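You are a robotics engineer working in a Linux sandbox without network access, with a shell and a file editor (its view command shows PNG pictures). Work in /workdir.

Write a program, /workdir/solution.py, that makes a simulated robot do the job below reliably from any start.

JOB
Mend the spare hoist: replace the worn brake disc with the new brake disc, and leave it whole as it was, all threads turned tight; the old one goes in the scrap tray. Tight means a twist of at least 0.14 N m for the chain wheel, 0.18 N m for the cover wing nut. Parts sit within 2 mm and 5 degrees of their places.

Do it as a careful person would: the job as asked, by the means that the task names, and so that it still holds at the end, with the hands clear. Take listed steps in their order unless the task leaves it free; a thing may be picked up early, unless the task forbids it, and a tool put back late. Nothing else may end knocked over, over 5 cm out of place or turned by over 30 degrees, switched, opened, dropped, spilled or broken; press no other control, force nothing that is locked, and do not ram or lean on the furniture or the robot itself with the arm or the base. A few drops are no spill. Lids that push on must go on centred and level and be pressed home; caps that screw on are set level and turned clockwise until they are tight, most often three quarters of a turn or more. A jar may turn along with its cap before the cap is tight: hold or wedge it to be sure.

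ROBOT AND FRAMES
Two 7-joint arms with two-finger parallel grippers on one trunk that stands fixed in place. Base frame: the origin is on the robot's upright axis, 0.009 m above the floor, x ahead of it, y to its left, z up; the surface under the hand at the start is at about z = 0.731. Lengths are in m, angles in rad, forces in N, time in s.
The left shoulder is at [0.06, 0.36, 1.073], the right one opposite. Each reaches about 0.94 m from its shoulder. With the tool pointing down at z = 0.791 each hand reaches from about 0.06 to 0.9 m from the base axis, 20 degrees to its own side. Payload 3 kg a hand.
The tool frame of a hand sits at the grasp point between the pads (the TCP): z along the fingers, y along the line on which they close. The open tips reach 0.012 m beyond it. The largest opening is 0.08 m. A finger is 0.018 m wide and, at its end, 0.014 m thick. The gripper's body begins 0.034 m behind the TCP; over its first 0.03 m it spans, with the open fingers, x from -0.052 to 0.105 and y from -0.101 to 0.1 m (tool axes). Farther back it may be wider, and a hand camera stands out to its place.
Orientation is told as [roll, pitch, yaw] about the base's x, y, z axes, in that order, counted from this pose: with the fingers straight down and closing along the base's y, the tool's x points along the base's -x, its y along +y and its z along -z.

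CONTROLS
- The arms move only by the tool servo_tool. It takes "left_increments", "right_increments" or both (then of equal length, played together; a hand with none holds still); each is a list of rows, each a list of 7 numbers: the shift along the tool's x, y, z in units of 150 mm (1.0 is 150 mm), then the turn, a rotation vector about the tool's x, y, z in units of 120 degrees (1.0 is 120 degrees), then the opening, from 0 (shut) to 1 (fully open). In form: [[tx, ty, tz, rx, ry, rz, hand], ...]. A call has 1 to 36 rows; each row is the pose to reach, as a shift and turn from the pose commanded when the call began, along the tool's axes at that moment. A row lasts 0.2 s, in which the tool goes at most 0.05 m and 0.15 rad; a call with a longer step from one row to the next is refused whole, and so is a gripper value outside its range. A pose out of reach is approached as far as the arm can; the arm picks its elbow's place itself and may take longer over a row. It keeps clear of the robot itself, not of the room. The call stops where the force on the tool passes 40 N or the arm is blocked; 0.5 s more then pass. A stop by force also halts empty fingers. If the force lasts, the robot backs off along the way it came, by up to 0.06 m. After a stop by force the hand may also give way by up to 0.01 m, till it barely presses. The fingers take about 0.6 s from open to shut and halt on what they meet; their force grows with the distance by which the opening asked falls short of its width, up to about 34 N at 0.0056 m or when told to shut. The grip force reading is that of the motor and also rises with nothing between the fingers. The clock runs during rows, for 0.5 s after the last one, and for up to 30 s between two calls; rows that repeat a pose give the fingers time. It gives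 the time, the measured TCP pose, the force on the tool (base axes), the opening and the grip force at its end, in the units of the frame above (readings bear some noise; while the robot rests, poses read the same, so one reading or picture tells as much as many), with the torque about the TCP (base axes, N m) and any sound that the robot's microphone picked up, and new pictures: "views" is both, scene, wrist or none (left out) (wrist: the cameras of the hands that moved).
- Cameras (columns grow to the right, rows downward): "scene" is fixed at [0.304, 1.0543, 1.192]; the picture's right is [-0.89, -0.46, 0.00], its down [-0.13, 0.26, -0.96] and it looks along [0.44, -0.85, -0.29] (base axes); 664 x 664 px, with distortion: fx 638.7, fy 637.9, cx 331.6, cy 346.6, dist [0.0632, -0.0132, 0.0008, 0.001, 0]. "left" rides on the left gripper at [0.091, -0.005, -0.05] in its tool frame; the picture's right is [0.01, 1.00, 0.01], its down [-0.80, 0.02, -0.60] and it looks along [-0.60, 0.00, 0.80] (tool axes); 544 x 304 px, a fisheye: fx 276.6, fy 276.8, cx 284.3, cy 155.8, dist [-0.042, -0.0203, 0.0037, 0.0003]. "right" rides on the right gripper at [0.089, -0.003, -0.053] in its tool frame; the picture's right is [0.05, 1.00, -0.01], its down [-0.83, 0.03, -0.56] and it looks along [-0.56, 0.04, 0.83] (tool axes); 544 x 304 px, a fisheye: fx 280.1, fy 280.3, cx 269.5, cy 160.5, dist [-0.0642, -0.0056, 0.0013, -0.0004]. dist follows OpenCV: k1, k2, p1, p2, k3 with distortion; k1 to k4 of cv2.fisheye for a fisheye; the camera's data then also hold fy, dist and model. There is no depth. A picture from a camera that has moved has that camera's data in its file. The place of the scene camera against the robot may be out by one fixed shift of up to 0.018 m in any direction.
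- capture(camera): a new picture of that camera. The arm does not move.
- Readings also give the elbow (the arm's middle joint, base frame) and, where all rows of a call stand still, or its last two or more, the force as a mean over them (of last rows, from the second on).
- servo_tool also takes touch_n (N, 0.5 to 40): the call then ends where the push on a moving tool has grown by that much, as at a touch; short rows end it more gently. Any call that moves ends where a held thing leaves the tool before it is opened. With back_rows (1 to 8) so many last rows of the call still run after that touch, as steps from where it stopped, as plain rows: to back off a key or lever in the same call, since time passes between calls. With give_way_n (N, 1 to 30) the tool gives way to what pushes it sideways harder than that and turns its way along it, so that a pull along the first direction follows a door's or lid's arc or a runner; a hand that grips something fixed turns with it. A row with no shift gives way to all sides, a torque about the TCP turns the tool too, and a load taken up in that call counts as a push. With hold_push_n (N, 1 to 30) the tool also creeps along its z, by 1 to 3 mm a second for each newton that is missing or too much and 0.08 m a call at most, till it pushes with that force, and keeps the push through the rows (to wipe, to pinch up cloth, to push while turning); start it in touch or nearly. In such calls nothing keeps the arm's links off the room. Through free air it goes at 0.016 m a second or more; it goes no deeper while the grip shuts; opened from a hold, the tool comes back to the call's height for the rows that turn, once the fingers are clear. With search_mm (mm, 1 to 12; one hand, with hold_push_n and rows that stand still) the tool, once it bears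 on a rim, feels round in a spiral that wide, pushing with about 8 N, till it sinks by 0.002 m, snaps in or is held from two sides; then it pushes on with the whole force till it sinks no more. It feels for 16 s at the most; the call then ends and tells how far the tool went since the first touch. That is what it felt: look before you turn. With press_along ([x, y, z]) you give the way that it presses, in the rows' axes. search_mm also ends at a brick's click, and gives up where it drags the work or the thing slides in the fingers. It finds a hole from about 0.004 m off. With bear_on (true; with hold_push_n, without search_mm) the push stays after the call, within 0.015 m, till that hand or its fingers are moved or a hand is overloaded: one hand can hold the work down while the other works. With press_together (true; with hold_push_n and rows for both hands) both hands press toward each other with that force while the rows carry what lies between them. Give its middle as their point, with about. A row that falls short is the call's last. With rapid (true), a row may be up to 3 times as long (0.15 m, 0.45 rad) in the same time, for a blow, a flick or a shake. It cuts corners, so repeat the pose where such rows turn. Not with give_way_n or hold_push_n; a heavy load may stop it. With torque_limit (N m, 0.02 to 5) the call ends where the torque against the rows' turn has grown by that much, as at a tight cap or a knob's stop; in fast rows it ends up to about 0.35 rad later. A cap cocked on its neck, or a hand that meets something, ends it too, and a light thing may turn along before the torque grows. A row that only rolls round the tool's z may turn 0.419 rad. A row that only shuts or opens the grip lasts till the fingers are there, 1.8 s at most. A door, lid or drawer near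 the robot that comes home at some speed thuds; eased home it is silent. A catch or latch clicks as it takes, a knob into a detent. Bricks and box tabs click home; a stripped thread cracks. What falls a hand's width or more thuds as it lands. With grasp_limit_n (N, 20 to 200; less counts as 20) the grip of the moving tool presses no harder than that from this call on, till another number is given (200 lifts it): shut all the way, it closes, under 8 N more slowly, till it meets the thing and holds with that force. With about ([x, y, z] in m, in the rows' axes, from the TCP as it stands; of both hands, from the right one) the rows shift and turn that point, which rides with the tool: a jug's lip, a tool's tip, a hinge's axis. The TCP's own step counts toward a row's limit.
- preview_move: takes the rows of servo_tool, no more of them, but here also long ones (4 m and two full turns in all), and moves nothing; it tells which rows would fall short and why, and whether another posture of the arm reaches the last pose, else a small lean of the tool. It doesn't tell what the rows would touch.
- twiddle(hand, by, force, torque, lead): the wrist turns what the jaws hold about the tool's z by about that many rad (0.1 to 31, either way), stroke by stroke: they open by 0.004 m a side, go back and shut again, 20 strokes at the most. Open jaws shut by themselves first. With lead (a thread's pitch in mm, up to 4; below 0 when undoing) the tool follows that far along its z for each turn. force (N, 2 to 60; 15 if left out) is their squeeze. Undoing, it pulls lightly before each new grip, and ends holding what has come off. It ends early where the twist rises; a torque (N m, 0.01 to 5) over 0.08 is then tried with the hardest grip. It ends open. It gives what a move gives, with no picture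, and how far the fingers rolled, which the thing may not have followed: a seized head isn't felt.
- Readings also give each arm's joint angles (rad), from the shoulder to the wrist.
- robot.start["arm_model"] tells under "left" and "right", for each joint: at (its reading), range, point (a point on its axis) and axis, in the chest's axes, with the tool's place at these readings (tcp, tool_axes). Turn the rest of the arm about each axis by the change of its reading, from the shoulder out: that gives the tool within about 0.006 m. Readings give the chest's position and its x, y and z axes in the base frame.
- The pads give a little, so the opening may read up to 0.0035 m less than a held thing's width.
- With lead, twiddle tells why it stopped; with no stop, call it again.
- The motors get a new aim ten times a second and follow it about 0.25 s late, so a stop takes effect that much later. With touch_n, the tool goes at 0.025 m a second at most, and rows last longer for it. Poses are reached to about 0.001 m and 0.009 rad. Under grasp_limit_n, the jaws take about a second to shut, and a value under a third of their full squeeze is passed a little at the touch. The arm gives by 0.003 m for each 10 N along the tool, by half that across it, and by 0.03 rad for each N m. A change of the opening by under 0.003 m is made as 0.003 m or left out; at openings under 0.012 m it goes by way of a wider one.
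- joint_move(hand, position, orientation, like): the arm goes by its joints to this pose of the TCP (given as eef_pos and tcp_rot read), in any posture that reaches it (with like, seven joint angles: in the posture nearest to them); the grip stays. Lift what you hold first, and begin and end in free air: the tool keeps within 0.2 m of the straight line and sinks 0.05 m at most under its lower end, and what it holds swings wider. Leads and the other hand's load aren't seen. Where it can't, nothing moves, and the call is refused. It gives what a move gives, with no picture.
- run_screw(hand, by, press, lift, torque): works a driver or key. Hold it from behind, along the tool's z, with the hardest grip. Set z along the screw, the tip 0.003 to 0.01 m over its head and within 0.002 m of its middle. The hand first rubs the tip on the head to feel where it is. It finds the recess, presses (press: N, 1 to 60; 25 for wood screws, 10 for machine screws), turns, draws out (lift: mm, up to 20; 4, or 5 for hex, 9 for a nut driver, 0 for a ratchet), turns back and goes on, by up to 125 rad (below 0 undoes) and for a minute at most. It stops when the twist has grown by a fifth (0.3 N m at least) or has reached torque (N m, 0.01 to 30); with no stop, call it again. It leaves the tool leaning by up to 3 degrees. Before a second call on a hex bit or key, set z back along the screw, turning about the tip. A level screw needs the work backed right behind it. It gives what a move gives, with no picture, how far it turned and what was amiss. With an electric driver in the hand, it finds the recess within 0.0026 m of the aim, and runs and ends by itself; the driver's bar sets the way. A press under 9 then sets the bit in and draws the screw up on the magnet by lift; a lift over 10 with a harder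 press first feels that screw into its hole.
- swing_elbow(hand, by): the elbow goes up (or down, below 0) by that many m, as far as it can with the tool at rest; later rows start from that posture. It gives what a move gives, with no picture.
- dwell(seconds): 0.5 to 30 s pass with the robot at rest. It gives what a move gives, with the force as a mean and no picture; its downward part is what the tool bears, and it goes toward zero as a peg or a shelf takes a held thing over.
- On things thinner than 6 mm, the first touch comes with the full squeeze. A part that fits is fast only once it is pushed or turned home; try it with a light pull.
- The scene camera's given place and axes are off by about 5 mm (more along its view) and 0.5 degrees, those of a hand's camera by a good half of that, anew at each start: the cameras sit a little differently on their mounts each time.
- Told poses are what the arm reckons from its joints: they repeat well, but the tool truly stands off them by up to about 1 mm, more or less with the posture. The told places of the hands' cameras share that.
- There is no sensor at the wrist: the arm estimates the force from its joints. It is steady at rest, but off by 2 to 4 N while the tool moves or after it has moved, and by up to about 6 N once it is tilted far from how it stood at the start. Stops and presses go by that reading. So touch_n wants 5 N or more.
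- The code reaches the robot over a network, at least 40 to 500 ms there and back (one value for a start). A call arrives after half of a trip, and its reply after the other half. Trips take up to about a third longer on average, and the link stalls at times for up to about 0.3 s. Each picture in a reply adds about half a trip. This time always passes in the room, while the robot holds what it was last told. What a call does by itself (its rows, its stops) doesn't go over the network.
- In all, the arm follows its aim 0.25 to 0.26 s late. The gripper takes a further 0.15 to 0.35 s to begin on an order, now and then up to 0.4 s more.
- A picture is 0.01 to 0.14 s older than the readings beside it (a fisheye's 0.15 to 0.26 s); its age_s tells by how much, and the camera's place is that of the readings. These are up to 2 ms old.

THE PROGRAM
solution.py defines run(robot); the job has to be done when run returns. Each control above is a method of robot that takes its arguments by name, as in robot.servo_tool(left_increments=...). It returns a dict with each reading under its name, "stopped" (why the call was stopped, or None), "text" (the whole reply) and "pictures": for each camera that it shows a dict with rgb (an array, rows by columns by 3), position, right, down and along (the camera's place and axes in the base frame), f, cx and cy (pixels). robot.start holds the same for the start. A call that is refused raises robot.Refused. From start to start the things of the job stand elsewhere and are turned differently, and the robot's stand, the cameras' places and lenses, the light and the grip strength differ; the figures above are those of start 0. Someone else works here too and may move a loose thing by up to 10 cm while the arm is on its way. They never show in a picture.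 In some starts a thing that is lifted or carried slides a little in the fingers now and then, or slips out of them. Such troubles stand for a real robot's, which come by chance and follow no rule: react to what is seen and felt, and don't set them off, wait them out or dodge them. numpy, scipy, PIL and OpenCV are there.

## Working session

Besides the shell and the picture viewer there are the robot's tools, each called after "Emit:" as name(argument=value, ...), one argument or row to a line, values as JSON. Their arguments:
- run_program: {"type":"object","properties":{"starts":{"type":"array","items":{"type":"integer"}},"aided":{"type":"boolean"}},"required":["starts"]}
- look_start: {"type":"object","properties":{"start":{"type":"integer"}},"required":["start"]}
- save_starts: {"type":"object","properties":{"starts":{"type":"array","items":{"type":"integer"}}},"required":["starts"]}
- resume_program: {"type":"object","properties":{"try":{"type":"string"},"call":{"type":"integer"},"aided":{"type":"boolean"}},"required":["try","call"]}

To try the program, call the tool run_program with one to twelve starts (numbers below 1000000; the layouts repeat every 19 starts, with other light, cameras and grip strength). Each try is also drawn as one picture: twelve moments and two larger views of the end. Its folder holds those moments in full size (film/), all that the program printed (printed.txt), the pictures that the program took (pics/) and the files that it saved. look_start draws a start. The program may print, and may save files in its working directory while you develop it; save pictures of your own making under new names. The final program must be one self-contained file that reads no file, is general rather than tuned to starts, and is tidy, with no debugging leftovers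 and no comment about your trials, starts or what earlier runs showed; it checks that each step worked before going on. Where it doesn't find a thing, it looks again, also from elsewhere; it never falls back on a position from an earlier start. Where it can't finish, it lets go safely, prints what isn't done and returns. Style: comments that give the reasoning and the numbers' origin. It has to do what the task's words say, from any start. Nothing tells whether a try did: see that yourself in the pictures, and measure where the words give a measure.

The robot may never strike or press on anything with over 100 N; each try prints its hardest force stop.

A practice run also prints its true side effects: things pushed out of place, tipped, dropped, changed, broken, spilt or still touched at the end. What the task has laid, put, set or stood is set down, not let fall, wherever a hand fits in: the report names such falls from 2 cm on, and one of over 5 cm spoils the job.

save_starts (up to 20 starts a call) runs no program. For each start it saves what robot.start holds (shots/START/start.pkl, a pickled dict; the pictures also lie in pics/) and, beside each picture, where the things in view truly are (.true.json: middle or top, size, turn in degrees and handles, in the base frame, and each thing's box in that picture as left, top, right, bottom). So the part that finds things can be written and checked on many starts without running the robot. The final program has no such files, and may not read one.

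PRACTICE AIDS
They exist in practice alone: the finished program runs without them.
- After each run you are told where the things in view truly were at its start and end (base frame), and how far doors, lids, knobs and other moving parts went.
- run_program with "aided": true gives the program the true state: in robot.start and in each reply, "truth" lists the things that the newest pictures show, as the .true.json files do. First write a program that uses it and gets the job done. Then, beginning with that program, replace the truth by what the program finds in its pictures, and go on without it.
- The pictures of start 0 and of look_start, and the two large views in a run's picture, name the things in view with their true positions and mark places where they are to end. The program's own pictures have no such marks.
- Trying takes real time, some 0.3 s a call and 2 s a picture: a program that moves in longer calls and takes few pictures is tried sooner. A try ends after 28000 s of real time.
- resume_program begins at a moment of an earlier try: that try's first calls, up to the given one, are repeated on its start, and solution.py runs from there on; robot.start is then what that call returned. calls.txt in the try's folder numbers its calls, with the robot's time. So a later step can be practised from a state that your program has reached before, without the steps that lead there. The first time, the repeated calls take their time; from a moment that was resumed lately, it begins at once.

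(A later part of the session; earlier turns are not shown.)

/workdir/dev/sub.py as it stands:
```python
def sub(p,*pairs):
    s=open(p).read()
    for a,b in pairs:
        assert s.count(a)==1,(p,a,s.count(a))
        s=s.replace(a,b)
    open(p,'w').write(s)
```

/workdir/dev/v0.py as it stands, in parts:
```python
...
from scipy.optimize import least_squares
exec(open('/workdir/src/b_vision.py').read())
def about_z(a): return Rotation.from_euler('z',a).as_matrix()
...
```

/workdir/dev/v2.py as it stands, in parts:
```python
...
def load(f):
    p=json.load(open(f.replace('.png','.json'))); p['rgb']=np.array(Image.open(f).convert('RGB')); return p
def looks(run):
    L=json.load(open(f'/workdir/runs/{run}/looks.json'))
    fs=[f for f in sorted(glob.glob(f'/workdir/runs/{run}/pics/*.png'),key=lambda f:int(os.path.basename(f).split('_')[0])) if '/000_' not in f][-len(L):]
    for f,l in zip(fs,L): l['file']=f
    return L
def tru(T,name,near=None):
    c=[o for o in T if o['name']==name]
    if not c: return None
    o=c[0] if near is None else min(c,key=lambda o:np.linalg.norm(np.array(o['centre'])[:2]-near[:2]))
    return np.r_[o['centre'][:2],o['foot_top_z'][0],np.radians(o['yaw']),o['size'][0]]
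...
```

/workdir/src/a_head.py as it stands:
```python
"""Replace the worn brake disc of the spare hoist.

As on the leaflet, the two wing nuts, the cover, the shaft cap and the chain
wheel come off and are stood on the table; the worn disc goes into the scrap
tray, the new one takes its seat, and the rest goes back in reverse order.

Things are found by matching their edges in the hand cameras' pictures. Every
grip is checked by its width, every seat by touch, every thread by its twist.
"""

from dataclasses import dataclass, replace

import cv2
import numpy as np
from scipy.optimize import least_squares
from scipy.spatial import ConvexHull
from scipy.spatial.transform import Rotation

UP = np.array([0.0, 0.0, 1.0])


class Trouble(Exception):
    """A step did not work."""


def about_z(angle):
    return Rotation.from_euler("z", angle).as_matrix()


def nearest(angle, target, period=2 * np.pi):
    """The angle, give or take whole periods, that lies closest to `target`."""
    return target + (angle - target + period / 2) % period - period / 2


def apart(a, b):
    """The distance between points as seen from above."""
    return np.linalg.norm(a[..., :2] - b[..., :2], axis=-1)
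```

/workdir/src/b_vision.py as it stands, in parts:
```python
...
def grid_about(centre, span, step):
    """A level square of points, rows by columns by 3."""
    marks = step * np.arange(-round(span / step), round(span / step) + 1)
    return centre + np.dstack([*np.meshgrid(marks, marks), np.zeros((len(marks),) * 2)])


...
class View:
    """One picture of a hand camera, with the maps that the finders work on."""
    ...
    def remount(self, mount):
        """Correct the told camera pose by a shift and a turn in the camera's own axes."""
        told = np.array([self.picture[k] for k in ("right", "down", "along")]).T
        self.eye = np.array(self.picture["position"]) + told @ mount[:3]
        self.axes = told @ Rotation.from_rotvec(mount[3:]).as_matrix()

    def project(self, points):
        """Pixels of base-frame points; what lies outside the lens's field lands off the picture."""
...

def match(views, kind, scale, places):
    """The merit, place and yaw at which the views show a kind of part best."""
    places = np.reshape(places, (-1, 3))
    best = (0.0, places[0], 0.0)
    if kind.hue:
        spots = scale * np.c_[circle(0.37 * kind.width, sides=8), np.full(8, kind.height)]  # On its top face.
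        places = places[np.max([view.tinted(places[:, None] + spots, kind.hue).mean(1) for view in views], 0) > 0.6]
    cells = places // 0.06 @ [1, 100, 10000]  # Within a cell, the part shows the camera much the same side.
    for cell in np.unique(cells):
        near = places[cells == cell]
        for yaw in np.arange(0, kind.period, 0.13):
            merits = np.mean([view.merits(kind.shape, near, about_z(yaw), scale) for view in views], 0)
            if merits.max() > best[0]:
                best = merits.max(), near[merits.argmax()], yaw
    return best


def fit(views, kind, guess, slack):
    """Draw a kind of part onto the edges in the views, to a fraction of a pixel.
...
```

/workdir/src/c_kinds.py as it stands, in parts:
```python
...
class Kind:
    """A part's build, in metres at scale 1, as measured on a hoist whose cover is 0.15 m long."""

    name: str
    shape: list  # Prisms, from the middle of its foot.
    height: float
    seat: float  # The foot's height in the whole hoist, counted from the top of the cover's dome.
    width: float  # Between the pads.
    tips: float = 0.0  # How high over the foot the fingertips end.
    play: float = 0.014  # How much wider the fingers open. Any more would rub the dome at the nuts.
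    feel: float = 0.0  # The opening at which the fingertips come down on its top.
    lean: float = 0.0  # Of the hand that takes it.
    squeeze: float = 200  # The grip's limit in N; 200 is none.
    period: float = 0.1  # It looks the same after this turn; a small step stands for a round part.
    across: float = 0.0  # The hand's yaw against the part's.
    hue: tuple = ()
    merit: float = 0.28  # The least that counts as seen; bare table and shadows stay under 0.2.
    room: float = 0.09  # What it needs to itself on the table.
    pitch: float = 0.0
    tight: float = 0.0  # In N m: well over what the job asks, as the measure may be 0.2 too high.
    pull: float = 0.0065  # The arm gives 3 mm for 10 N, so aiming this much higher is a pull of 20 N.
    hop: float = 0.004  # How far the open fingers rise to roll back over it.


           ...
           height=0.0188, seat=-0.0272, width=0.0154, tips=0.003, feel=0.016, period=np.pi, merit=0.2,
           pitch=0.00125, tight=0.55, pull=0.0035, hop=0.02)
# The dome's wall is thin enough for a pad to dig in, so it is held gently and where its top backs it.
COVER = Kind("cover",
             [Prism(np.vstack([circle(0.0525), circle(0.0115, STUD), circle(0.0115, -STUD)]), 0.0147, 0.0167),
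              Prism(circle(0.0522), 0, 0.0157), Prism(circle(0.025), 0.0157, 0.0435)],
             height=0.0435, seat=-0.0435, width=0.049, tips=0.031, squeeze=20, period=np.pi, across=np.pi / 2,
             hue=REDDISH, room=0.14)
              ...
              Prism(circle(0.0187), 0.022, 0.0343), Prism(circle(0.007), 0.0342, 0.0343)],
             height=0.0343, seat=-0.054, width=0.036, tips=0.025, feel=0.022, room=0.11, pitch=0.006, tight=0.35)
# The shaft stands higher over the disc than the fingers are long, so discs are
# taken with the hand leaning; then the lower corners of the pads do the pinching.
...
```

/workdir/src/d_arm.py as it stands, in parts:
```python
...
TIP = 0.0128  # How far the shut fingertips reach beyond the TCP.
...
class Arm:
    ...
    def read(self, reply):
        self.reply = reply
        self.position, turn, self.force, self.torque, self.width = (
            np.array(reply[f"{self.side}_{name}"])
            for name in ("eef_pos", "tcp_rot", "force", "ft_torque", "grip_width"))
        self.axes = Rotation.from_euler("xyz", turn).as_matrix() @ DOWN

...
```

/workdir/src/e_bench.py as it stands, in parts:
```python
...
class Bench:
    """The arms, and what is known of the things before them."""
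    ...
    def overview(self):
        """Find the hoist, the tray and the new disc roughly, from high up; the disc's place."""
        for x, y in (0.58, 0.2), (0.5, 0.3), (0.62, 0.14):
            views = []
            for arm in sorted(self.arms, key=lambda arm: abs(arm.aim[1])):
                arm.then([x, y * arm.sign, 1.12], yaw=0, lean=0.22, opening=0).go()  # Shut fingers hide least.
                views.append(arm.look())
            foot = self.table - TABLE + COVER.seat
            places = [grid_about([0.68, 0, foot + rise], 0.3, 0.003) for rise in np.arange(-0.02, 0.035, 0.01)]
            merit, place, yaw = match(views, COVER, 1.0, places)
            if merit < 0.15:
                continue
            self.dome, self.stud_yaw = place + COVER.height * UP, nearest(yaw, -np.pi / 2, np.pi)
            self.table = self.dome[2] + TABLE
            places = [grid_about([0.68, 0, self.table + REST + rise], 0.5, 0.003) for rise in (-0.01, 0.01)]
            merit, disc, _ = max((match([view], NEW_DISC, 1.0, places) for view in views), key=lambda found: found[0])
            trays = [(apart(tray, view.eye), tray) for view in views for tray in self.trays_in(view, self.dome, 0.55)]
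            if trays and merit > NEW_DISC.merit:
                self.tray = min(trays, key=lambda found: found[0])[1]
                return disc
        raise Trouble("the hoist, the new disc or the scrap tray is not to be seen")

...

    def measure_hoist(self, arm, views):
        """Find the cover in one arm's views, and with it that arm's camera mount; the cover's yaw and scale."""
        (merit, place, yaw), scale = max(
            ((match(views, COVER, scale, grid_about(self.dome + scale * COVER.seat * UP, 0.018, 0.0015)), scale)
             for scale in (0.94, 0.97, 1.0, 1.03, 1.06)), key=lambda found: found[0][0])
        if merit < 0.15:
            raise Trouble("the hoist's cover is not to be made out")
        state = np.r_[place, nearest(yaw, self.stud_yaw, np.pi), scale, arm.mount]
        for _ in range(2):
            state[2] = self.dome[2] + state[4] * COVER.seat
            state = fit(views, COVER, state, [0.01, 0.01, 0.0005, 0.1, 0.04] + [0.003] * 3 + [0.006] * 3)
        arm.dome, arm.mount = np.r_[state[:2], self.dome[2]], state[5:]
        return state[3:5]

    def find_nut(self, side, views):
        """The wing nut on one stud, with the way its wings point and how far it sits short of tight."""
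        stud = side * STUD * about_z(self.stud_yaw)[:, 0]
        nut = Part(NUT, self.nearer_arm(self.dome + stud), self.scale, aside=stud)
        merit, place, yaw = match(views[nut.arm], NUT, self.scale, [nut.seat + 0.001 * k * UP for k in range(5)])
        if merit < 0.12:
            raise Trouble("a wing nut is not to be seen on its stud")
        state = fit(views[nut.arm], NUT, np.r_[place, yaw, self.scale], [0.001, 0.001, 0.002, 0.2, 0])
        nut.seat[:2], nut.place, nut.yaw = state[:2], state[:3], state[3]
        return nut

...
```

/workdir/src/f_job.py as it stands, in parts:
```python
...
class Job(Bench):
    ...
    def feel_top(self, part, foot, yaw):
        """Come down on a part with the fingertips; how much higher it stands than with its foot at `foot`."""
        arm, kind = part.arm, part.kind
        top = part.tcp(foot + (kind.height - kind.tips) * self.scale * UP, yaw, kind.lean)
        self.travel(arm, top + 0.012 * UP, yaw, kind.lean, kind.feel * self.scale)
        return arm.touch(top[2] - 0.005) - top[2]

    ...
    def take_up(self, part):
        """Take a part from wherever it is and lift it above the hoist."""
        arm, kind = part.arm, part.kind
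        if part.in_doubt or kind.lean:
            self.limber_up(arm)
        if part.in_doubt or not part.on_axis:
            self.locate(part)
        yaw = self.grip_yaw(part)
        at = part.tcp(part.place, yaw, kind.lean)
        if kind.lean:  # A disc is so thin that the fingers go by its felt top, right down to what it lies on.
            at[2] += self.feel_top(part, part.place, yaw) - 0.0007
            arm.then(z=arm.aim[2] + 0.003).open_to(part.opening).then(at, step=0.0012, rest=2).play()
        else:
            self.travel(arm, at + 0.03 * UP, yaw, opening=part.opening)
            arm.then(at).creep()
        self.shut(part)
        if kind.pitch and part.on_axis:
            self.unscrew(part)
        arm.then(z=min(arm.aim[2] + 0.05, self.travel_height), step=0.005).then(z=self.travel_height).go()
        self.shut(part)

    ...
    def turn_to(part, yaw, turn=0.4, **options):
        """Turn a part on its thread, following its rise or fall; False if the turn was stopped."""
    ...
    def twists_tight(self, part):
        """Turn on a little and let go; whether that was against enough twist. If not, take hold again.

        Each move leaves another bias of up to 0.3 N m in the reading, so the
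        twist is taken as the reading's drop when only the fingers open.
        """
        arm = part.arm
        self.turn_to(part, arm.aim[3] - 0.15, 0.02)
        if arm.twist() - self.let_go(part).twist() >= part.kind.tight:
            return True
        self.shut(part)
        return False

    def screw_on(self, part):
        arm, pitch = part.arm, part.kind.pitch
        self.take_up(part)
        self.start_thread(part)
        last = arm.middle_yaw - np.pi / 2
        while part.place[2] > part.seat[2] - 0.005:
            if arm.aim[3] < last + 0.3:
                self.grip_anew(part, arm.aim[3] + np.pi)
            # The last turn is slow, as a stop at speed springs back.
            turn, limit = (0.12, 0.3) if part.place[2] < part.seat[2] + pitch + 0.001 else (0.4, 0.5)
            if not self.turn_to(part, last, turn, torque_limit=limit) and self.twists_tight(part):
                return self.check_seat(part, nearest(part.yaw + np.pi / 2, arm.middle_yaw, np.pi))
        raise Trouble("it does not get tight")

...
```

View /workdir/pics/m.png

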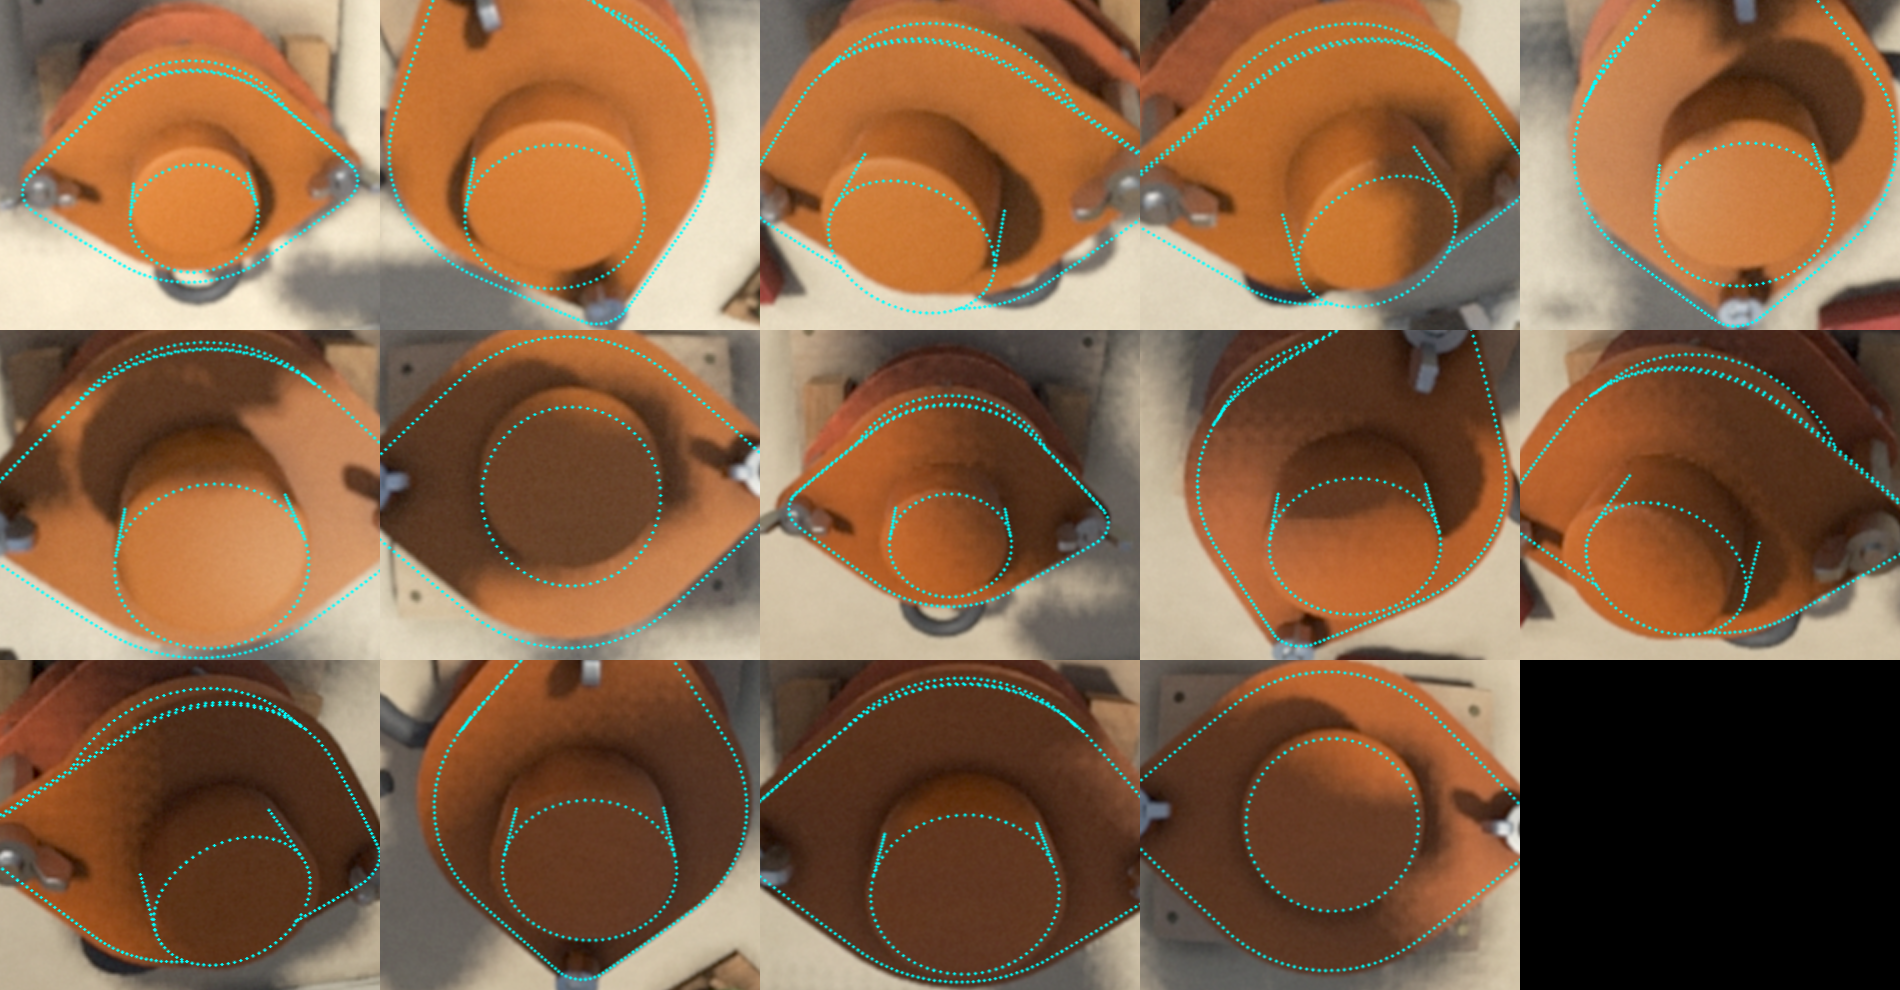

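```bash
cd /workdir && python3 - <<'E'
import sys; sys.path.insert(0,'dev')
from sub import sub
sub('src/b_vision.py',
('''def match(views, kind, scale, places):
    """The merit, place and yaw at which the views show a kind of part best."""''','''def match(views, kind, scale, places, yaws=None):
    """The merit, place and yaw at which the views show a kind of part best."""'''),
("for yaw in np.arange(0, kind.period, 0.13):","for yaw in yaws or np.arange(0, kind.period, 0.13):"),
("""        self.axes = told @ Rotation.from_rotvec(mount[3:]).as_matrix()
""","""        self.axes = told @ Rotation.from_rotvec(mount[3:]).as_matrix()
        return self
"""))
sub('src/a_head.py',("from dataclasses import dataclass, replace\n","from dataclasses import dataclass, replace\nfrom itertools import product\n"))
s=open('src/e_bench.py').read()
a=s.index("    def measure_hoist"); b=s.index("    def find_nut")
s=s[:a]+'''    def measure_hoist(self, arm, views):
        """Find the cover in one arm's views, and with it that arm's camera mount; the cover's yaw and scale."""
        def best_state(scale, mount, places, yaws):
            merit, place, yaw = match([view.remount(mount) for view in views], COVER, scale, places, yaws)
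            return np.r_[merit, place, yaw, scale, mount]

        def refine(state):
            for _ in range(3):
                state[2] = self.dome[2] + state[4] * COVER.seat
                state = fit(views, COVER, state, [0.01, 0.01, 0.0005, 0.1, 0.04] + [0.003] * 3 + [0.006] * 3)
            return best_state(state[4], state[5:], state[:3], [state[3]])

        shifts = np.linspace(-0.008, 0.008, 5)  # A camera sits about 3 mm off its told place, at worst thrice that.
        guesses = [best_state(scale, np.r_[right, down, np.zeros(4)],
                              grid_about(self.dome + scale * COVER.seat * UP, 0.02, 0.002), [self.stud_yaw])
                   for scale, right, down in product((0.92, 0.96, 1.0, 1.04, 1.08), shifts, shifts)]
        likeliest = sorted(guesses, key=MERIT)[-3:]
        merit, x, y, _, yaw, scale, *mount = max((refine(guess[1:]) for guess in likeliest), key=MERIT)
        if merit < 0.25:
            raise Trouble("the hoist's cover is not to be made out")
        arm.dome, arm.mount = np.r_[x, y, self.dome[2]], np.array(mount)
        return yaw, scale

'''+s[b:]
s=s.replace("key=lambda found: found[0])\n            trays","key=MERIT)\n            trays")
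open('src/e_bench.py','w').write(s)
sub('src/b_vision.py',("def match(views,","MERIT = itemgetter(0)  # Of a match.\n\n\ndef match(views,"))
sub('src/a_head.py',("from itertools import product\n","from itertools import product\nfrom operator import itemgetter\n"))
sub('src/c_kinds.py',
("    pull: float","    notch: float = 0.0  # The turn that adds 0.12 N m once it is seated.\n    pull: float"),
("tight=0.55,","tight=0.55, notch=0.12,"),("pitch=0.006, tight=0.35)","\n             pitch=0.006, tight=0.35, notch=0.04)"))
sub('src/c_kinds.py',("room=0.11, \n","room=0.11,\n"))
sub('src/f_job.py',
("self.turn_to(part, arm.aim[3] - 0.15, 0.02)","self.turn_to(part, arm.aim[3] - 1.5 * part.kind.notch, 0.02)"),
("""        arm, pitch = part.arm, part.kind.pitch
        self.take_up""","""        arm, kind = part.arm, part.kind
        self.take_up"""),
("""            # The last turn is slow, as a stop at speed springs back.
            turn, limit = (0.12, 0.3) if part.place[2] < part.seat[2] + pitch + 0.001 else (0.4, 0.5)
""","""            # The last turn is slow: a hand that is stopped at speed overshoots, slips, and drags the part back.
            far = part.place[2] > part.seat[2] + kind.pitch + 0.001
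            turn, limit = (0.4, 0.5) if far else (kind.notch, kind.tight - 0.05)
"""),
("at[2] += self.feel_top(part, part.place, yaw) - 0.0007","at[2] += max(self.feel_top(part, part.place, yaw), -0.001) + 0.0003"))
E
cat > dev/t15.py <<'E'
exec(open('/workdir/dev/v2.py').read())
exec(''.join(open('/workdir/src/'+f).read() for f in ('d_arm.py','e_bench.py')))
import types,re
rng=np.random.default_rng(int(sys.argv[1])); amp=float(sys.argv[2])
_m=match; last=[0]
def match(*a):
    r=_m(*a); last.append(r[0]); return r
for run in sys.argv[3:]:
    run=os.path.basename(run); L=looks(run); log=open(f'/workdir/runs/{run}/log.txt').read()
    T=json.load(open(f'/workdir/shots/{int(run.split("start")[1])%19}/pics/000_scene.true.json')); T=T['things'] if isinstance(T,dict) else T
    c=tru(T,'hoist cover')
    m=re.search(r'match cover 2 \S+ (\[.*\]) (\S+)',log); p=np.array(eval(m[1])); yaw=float(m[2])
    z=float(re.findall(r'survey/touch p=\[.*?, .*?, (.*?)\]',log)[-1])-TIP
    for side in ('left','right'):
        views=[]; d=amp*rng.normal(size=3)*[0.003,0.003,0.005]
        for l in L[2:16]:
            if l['side']==side:
                pic=load(l['file']); pic['position']=pic['position']-np.array([pic[k] for k in ('right','down','along')]).T@d; views.append(View(pic,np.zeros(6)))
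        b=Bench.__new__(Bench); b.dome=np.r_[p[:2],z]; b.stud_yaw=nearest(yaw,-np.pi/2,np.pi); arm=types.SimpleNamespace(); t=time.time()
        try:
            y,s=b.measure_hoist(arm,views)
            print(run,side[0],'err',1000*(arm.dome-c[:3])[:2],'yaw %.1f s %.3f'%(np.degrees(y-c[3]),s/(c[4]/0.15)),'mount',1000*arm.mount,np.array(last[-3:]),'%.0fs'%(time.time()-t),flush=True)
        except Trouble as e: print(run,side,'FAIL',np.array(last[-3:]),1000*d)
E
export OMP_NUM_THREADS=1 OPENBLAS_NUM_THREADS=1; (python3 dev/t15.py 0 0 runs/032* > /tmp/a.txt 2>&1 &  python3 dev/t15.py 0 0 runs/029* > /tmp/b.txt 2>&1; wait); cat /tmp/a.txt /tmp/b.txt | sed 's/  */ /g'
```

```text
032_start0 l err [0.3 0.89] yaw 0.3 s 1.006 mount [ 1.05 -0.63 0.2 -7.11 3.27 10.48] [0.47 0.46 0.47] 13s
032_start0 r err [-0.73 -0.03] yaw 0.4 s 0.996 mount [ -1.17 0.87 3.04 -11.63 -2.17 3.8 ] [0.5 0.5 0.5] 13s
032_start12 l err [0.97 0.66] yaw -0.1 s 1.005 mount [ 0.01 0.85 0.04 -3.52 -5.71 -0.06] [0.46 0.46 0.46] 12s
032_start12 r err [-0.3 0.04] yaw 0.1 s 0.997 mount [ 0.5 0.43 -5.87 -6.39 3.7 -4.73] [0.48 0.48 0.48] 12s
032_start13 l err [-0.44 -0.63] yaw -0.3 s 0.998 mount [ 0.78 0.94 -5.13 -2.91 0.53 1.23] [0.47 0.47 0.47] 10s
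032_start13 r err [-0.24 0.12] yaw -0.3 s 1.001 mount [ 0.49 3.44 2.04 -1.3 -1.35 -3.67] [0.43 0.43 0.43] 11s
032_start14 l err [-0.44 0.54] yaw 0.2 s 1.002 mount [-0.13 0.97 2.76 -4.48 -3. 4.5 ] [0.47 0.47 0.47] 9s
032_start14 r err [-0.62 0.76] yaw 0.5 s 0.998 mount [-0.07 0.49 -1.53 -1.15 -2.79 -0.65] [0.07 0.48 0.48] 12s
032_start15 l err [-0.45 -0.22] yaw 0.2 s 0.993 mount [ 0.8 4.92 4.5 -3.55 -4.16 0.16] [0.47 0.47 0.47] 10s
032_start15 r err [ 0.41 -1.41] yaw 0.2 s 0.993 mount [ 2.1 -0.63 9.94 -6.08 -3.19 7.13] [0.51 0.51 0.51] 11s
032_start16 l err [-0.65 0.15] yaw -0.8 s 0.996 mount [ 0.68 -1.45 2.64 -0.41 5.74 -1.3 ] [0.48 0.48 0.48] 12s
032_start16 r err [-0.47 -0.2 ] yaw -0.4 s 0.994 mount [ 3.3 -3.17 0.51 -10.83 3.22 -1.73] [0.19 0.52 0.52] 14s
032_start17 l err [-0.08 -0.58] yaw -0.3 s 1.005 mount [-1.95 -2.35 -6.16 -4.24 -6.86 3.62] [0.49 0.49 0.49] 12s
032_start17 r err [ 0.08 -0.05] yaw -0.2 s 1.003 mount [ 0.72 0.65 -0.2 -5.26 -0.47 2.38] [0.49 0.49 0.49] 13s
032_start18 l err [-0.3 -0.76] yaw -0.4 s 0.996 mount [ 1.91 -1.92 -0.45 -14.24 2.72 -2.2 ] [0.51 0.51 0.51] 12s
032_start18 r err [-0.11 -0.29] yaw -0.4 s 0.997 mount [-5.15 0.44 -5.36 -6.37 5.95 5.35] [0.54 0.54 0.54] 10s
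029_start1 l err [-0.03 -0.6 ] yaw -0.5 s 1.003 mount [ -0.13 -0.88 0.46 -10.7 5.37 5.57] [0.46 0.46 0.46] 11s
029_start1 r err [-0.13 -0.29] yaw -0.3 s 1.001 mount [-2.23 -1.2 -1.22 -6.19 -0.84 -1.87] [0.09 0.11 0.48] 11s
029_start10 l err [-0.33 0.12] yaw 0.3 s 0.998 mount [ 0.76 0.43 0.22 -7.66 -0.62 0.45] [0.49 0.49 0.49] 11s
029_start10 r err [-0.51 -0.31] yaw 0.3 s 1.001 mount [ 0.01 0.62 -0.37 -3.52 0.53 -0.93] [0.51 0.51 0.51] 10s
029_start11 l err [0.51 0.27] yaw 0.1 s 0.999 mount [-0.86 2.67 -1. -5.23 0.16 4. ] [0.48 0.48 0.48] 11s
029_start11 r err [ 0.25 -0.18] yaw 0.1 s 0.999 mount [ 1.91 -2.06 1.09 -0.63 0.29 -2.92] [0.08 0.52 0.52] 11s
029_start4 l err [-0.15 -0.15] yaw -0.2 s 1.003 mount [ 0.84 -3.76 -1.76 -6.83 9.26 -4. ] [0.13 0.48 0.48] 11s
029_start4 r err [-0.19 0.09] yaw -0.4 s 0.999 mount [-0.04 2.32 3.51 -1.6 -2.6 2.43] [0.52 0.52 0.52] 11s
029_start6 l err [-0.78 -0.37] yaw 0.2 s 0.994 mount [-1.55 1.03 6.84 -3.19 -1.02 1.57] [0.49 0.49 0.49] 12s
029_start6 r err [-0.71 -0.04] yaw 0.2 s 0.994 mount [ 5.27 -0.7 -0.95 -1.07 -7.58 3.23] [0.47 0.47 0.47] 13s
029_start7 l err [ 0.27 -0.15] yaw -0.1 s 0.995 mount [-0.72 -0.35 2.95 -5.12 8.48 0.46] [0.06 0.13 0.47] 11s
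029_start7 r err [ 0.34 -0.3 ] yaw 0.2 s 0.989 mount [-3.16 1.55 -6.33 -1. -1.03 3.16] [0.22 0.51 0.51] 13s
029_start8 l err [0.28 0.03] yaw -0.5 s 0.997 mount [-0.89 1.29 0.28 -2.66 1.89 -0.47] [0.51 0.51 0.51] 12s
029_start8 r err [ 0.08 -0.2 ] yaw -0.6 s 1.001 mount [-1.96 -3.57 -0.68 -7.52 -4.03 0.82] [0.11 0.53 0.54] 12s
029_start9 l err [-0.44 -0.48] yaw 0.4 s 1.000 mount [ 1.82 0.21 -3. -6.72 -1.35 1.16] [0.5 0.5 0.5] 10s
029_start9 r err [-0.22 -0.15] yaw 0.3 s 0.998 mount [-4.36 -0.17 -0.39 -2.44 8.88 -2.98] [0.24 0.48 0.48] 10s
```

```bash
cd /workdir && cat dev/mk.sh && wc -l src/*.py && cat src/a_head.py src/b_vision.py
```

```text
#!/bin/bash
cd /workdir; cat src/[a-z]_*.py "$@" > solution.py; python3 -m py_compile solution.py && wc -l solution.py
   41 src/a_head.py
  184 src/b_vision.py
   68 src/c_kinds.py
  183 src/d_arm.py
  290 src/e_bench.py
  258 src/f_job.py
 1024 total
"""Replace the worn brake disc of the spare hoist.

As on the leaflet, the two wing nuts, the cover, the shaft cap and the chain
wheel come off and are stood on the table; the worn disc goes into the scrap
tray, the new one takes its seat, and the rest goes back in reverse order.

Things are found by matching their edges in the hand cameras' pictures. Every
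grip is checked by its width, every seat by touch, every thread by its twist.
"""

from dataclasses import dataclass, replace
from itertools import product
from operator import itemgetter

import cv2
import numpy as np
from scipy.optimize import least_squares
from scipy.spatial import ConvexHull
from scipy.spatial.transform import Rotation

UP = np.array([0.0, 0.0, 1.0])


class Trouble(Exception):
    """A step did not work."""


def about_z(angle):
    return Rotation.from_euler("z", angle).as_matrix()


def nearest(angle, target, period=2 * np.pi):
    """The angle, give or take whole periods, that lies closest to `target`."""
    return target + (angle - target + period / 2) % period - period / 2


def apart(a, b):
    """The distance between points as seen from above."""
    return np.linalg.norm(a[..., :2] - b[..., :2], axis=-1)


# --------------------------------------------------------------------------
# Shapes and pictures
# --------------------------------------------------------------------------

def circle(radius, x=0.0, sides=48):
    angles = np.arange(sides) * 2 * np.pi / sides
    return np.stack([x + radius * np.cos(angles), radius * np.sin(angles)], 1)


def grid_about(centre, span, step):
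    """A level square of points, rows by columns by 3."""
    marks = step * np.arange(-round(span / step), round(span / step) + 1)
    return centre + np.dstack([*np.meshgrid(marks, marks), np.zeros((len(marks),) * 2)])


class Prism:
    """The convex hull of a flat outline, drawn out from `low` to `high` along the third axis."""

    def __init__(self, outline, low, high, axes=np.eye(3)):
        outline = outline[ConvexHull(outline).vertices]
        n = len(outline)
        lower, upper = (np.c_[outline, np.full(n, z)] @ axes.T for z in (low, high))
        following = np.roll(np.arange(n), -1)
        walls = np.cross(lower[following] - lower, axes[:, 2])
        walls /= np.linalg.norm(walls, axis=1, keepdims=True)
        self.normals = np.vstack([walls, -axes[:, 2], axes[:, 2]])
        self.offsets = np.r_[(walls * lower).sum(1), -low, high]
        self.starts = np.vstack([lower, upper, lower[following]])
        self.ends = np.vstack([lower[following], upper[following], upper[following]])
        self.faces = np.c_[np.tile(np.arange(n), 3), np.r_[[n] * n, [n + 1] * n, following]]

    def edges(self, eye, spacing):
        """Points and directions along the outline and the sharp creases seen from `eye`."""
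        facing = (self.normals @ eye > self.offsets)[self.faces]
        sharp = (self.normals[self.faces[:, 0]] * self.normals[self.faces[:, 1]]).sum(1) < 0.5
        drawn = (facing[:, 0] != facing[:, 1]) | (facing[:, 0] & sharp)
        starts, runs = self.starts[drawn], (self.ends - self.starts)[drawn]
        lengths = np.linalg.norm(runs, axis=1)
        reached = np.r_[0, np.cumsum(lengths)]
        marks = np.arange(spacing / 2, reached[-1], spacing)
        which = np.searchsorted(reached, marks) - 1
        tangents = runs[which] / lengths[which, None]
        return starts[which] + tangents * (marks - reached[which])[:, None], tangents

    def hides(self, points, eye):
        """Whether the sight lines from these points to `eye` pass through the prism."""
        outside = points @ self.normals.T - self.offsets + 2e-4  # So that it does not hide its own skin.
        rate = (eye - points) @ self.normals.T + 1e-12
        crossing = -outside / rate
        enter = np.where(rate < 0, crossing, 0).max(-1)
        leave = np.where(rate > 0, crossing, 1).min(-1)
        return np.maximum(enter, 0) < leave


class View:
    """One picture of a hand camera, with the maps that the finders work on."""

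    def __init__(self, picture, mount):
        self.picture = picture
        self.remount(mount)
        rgb = cv2.GaussianBlur(picture["rgb"].astype(np.float32), (0, 0), 0.8)
        # Logarithms make a contrast count the same in sun and in shade; the
        # offset keeps the grain of the darkest pixels from counting as one.
        self.log = np.log(rgb + 10.0)
        across, down = (cv2.Sobel(self.log, cv2.CV_32F, i, 1 - i, scale=1 / 8) for i in (1, 0))
        self.slopes = np.dstack([(a * b).mean(2) for a, b in ((across, across), (across, down), (down, down))])

    def remount(self, mount):
        """Correct the told camera pose by a shift and a turn in the camera's own axes."""
        told = np.array([self.picture[k] for k in ("right", "down", "along")]).T
        self.eye = np.array(self.picture["position"]) + told @ mount[:3]
        self.axes = told @ Rotation.from_rotvec(mount[3:]).as_matrix()
        return self

    def project(self, points):
        """Pixels of base-frame points; what lies outside the lens's field lands off the picture."""
        x, y, z = np.moveaxis((points - self.eye) @ self.axes, -1, 0)
        lens = self.picture
        radius = np.hypot(x, y) + 1e-9
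        angle = np.arctan2(radius, z)
        gain = angle * np.polyval([*lens["dist"][::-1], 1], angle ** 2) / radius
        pixels = np.stack([lens["cx"] + lens["f"] * x * gain, lens["cy"] + lens["fy"] * y * gain], -1)
        pixels[angle > 1.0] = -100.0  # The fisheyes' pictures turn black beyond this angle.
        return pixels

    @staticmethod
    def sample(image, pixels):
        """Values of a map at a two-dimensional array of pixels; zero off the picture."""
        chunks = np.array_split(pixels.astype(np.float32), len(pixels) // 30000 + 1)  # OpenCV's limit on rows.
        return np.vstack([cv2.remap(image, chunk, None, cv2.INTER_LINEAR) for chunk in chunks])

    def tinted(self, points, hue):
        """Where these points show a colour. The table fills most of a picture, so the median is the colour cast."""
        strength = self.log @ np.float32(hue)
        return self.sample(strength - np.median(strength[:, 60:-60]), self.project(points)) > 1

    def edges(self, shape, place, turn, scale):
        """A shape's visible edges, some 3 pixels apart: points in its own frame, their pixels and normals."""
        eye = (self.eye - place) @ turn / scale
        spacing = 3 * np.linalg.norm(eye) / self.picture["f"]
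        points, tangents = map(np.vstack, zip(*(prism.edges(eye, spacing) for prism in shape)))
        seen = ~np.any([prism.hides(points, eye) for prism in shape], 0)
        pixels, ahead = (self.project(place + scale * p[seen] @ turn.T) for p in (points, points + 1e-4 * tangents))
        runs = (ahead - pixels) / (np.linalg.norm(ahead - pixels, axis=1, keepdims=True) + 1e-12)
        return points[seen], pixels, runs[:, ::-1] * [1, -1]

    def steepness(self, pixels, normals):
        """How fast the colour changes at these pixels: along the normals, and at right angles to them."""
        xx, xy, yy = np.moveaxis(self.sample(self.slopes, pixels), -1, 0)
        x, y = normals.T
        across = xx * x * x + 2 * xy * x * y + yy * y * y
        return np.sqrt(np.maximum([across, xx + yy - across], 0))

    def merits(self, shape, places, turn, scale):
        """For neighbouring places of a shape: near 1 if all its edges show, about 0 on plain ground.

        Only the direction in which they show worst counts, as a shadow's straight edge bears out just one.
        """
        points, _, normals = (a[::len(a) // 100 + 1] for a in self.edges(shape, places.mean(0), turn, scale))
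        across, along = self.steepness(self.project(places[:, None] + scale * points @ turn.T), normals)
        shown = (across - along) / (across + along + 0.03)  # 0.03 is about twice the grain.
        shares = (normals @ circle(1, sides=8)[:4].T) ** 2
        return (shown @ shares / np.maximum(shares.sum(0), len(points) / 3)).min(1)

    def nearest_edges(self, pixels, normals, reach):
        """The steepest point within `reach` pixels along each normal, and whether it is an edge."""
        offsets = np.arange(-reach, reach + 0.5)
        across, along = self.steepness(pixels + offsets[:, None, None] * normals, normals)
        best, each = across[1:-1].argmax(0) + 1, np.arange(len(pixels))
        before, peak, after = (across[best + k, each] for k in (-1, 0, 1))
        found = (peak > np.maximum(before, after)) & (peak > 2 * along[best, each] + 0.01)
        summit = offsets[best] + (after - before) / np.maximum(4 * peak - 2 * before - 2 * after, 1e-6)
        return pixels + summit[:, None] * normals, found


MERIT = itemgetter(0)  # Of a match.


def match(views, kind, scale, places, yaws=None):
    """The merit, place and yaw at which the views show a kind of part best."""
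    places = np.reshape(places, (-1, 3))
    best = (0.0, places[0], 0.0)
    if kind.hue:
        spots = scale * np.c_[circle(0.37 * kind.width, sides=8), np.full(8, kind.height)]  # On its top face.
        places = places[np.max([view.tinted(places[:, None] + spots, kind.hue).mean(1) for view in views], 0) > 0.6]
    cells = places // 0.06 @ [1, 100, 10000]  # Within a cell, the part shows the camera much the same side.
    for cell in np.unique(cells):
        near = places[cells == cell]
        for yaw in yaws or np.arange(0, kind.period, 0.13):
            merits = np.mean([view.merits(kind.shape, near, about_z(yaw), scale) for view in views], 0)
            if merits.max() > best[0]:
                best = merits.max(), near[merits.argmax()], yaw
    return best


def fit(views, kind, guess, slack):
    """Draw a kind of part onto the edges in the views, to a fraction of a pixel.

    `guess` is [x, y, z, yaw, scale], followed by the camera's mount if that is
    to be found too; `slack` tells how far each of these is likely to be off.
    """
    def misses(change, marks):
        state = guess + change * slack
        result = [change]
        for view, (points, targets, normals) in zip(views, marks):
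            if len(state) > 5:
                view.remount(state[5:])
            pixels = view.project(state[:3] + state[4] * points @ about_z(state[3]).T)
            miss = ((pixels - targets) * normals).sum(1)
            result.append(np.sign(miss) * np.sqrt(np.log1p(4 * miss ** 2)) / 2)  # A stray edge counts little.
        return np.concatenate(result)

    def marks_in(view, state, reach):
        points, pixels, normals = view.edges(kind.shape, state[:3], about_z(state[3]), state[4])
        targets, found = view.nearest_edges(pixels, normals, reach)
        return points[found], targets[found], normals[found]

    best = np.zeros(len(guess))
    for pixels_off in (6, 5, 4, 4, 3, 3, 2, 2):
        best = least_squares(misses, best, max_nfev=20,
                             args=([marks_in(view, guess + best * slack, pixels_off) for view in views],)).x
    return guess + best * slack
```

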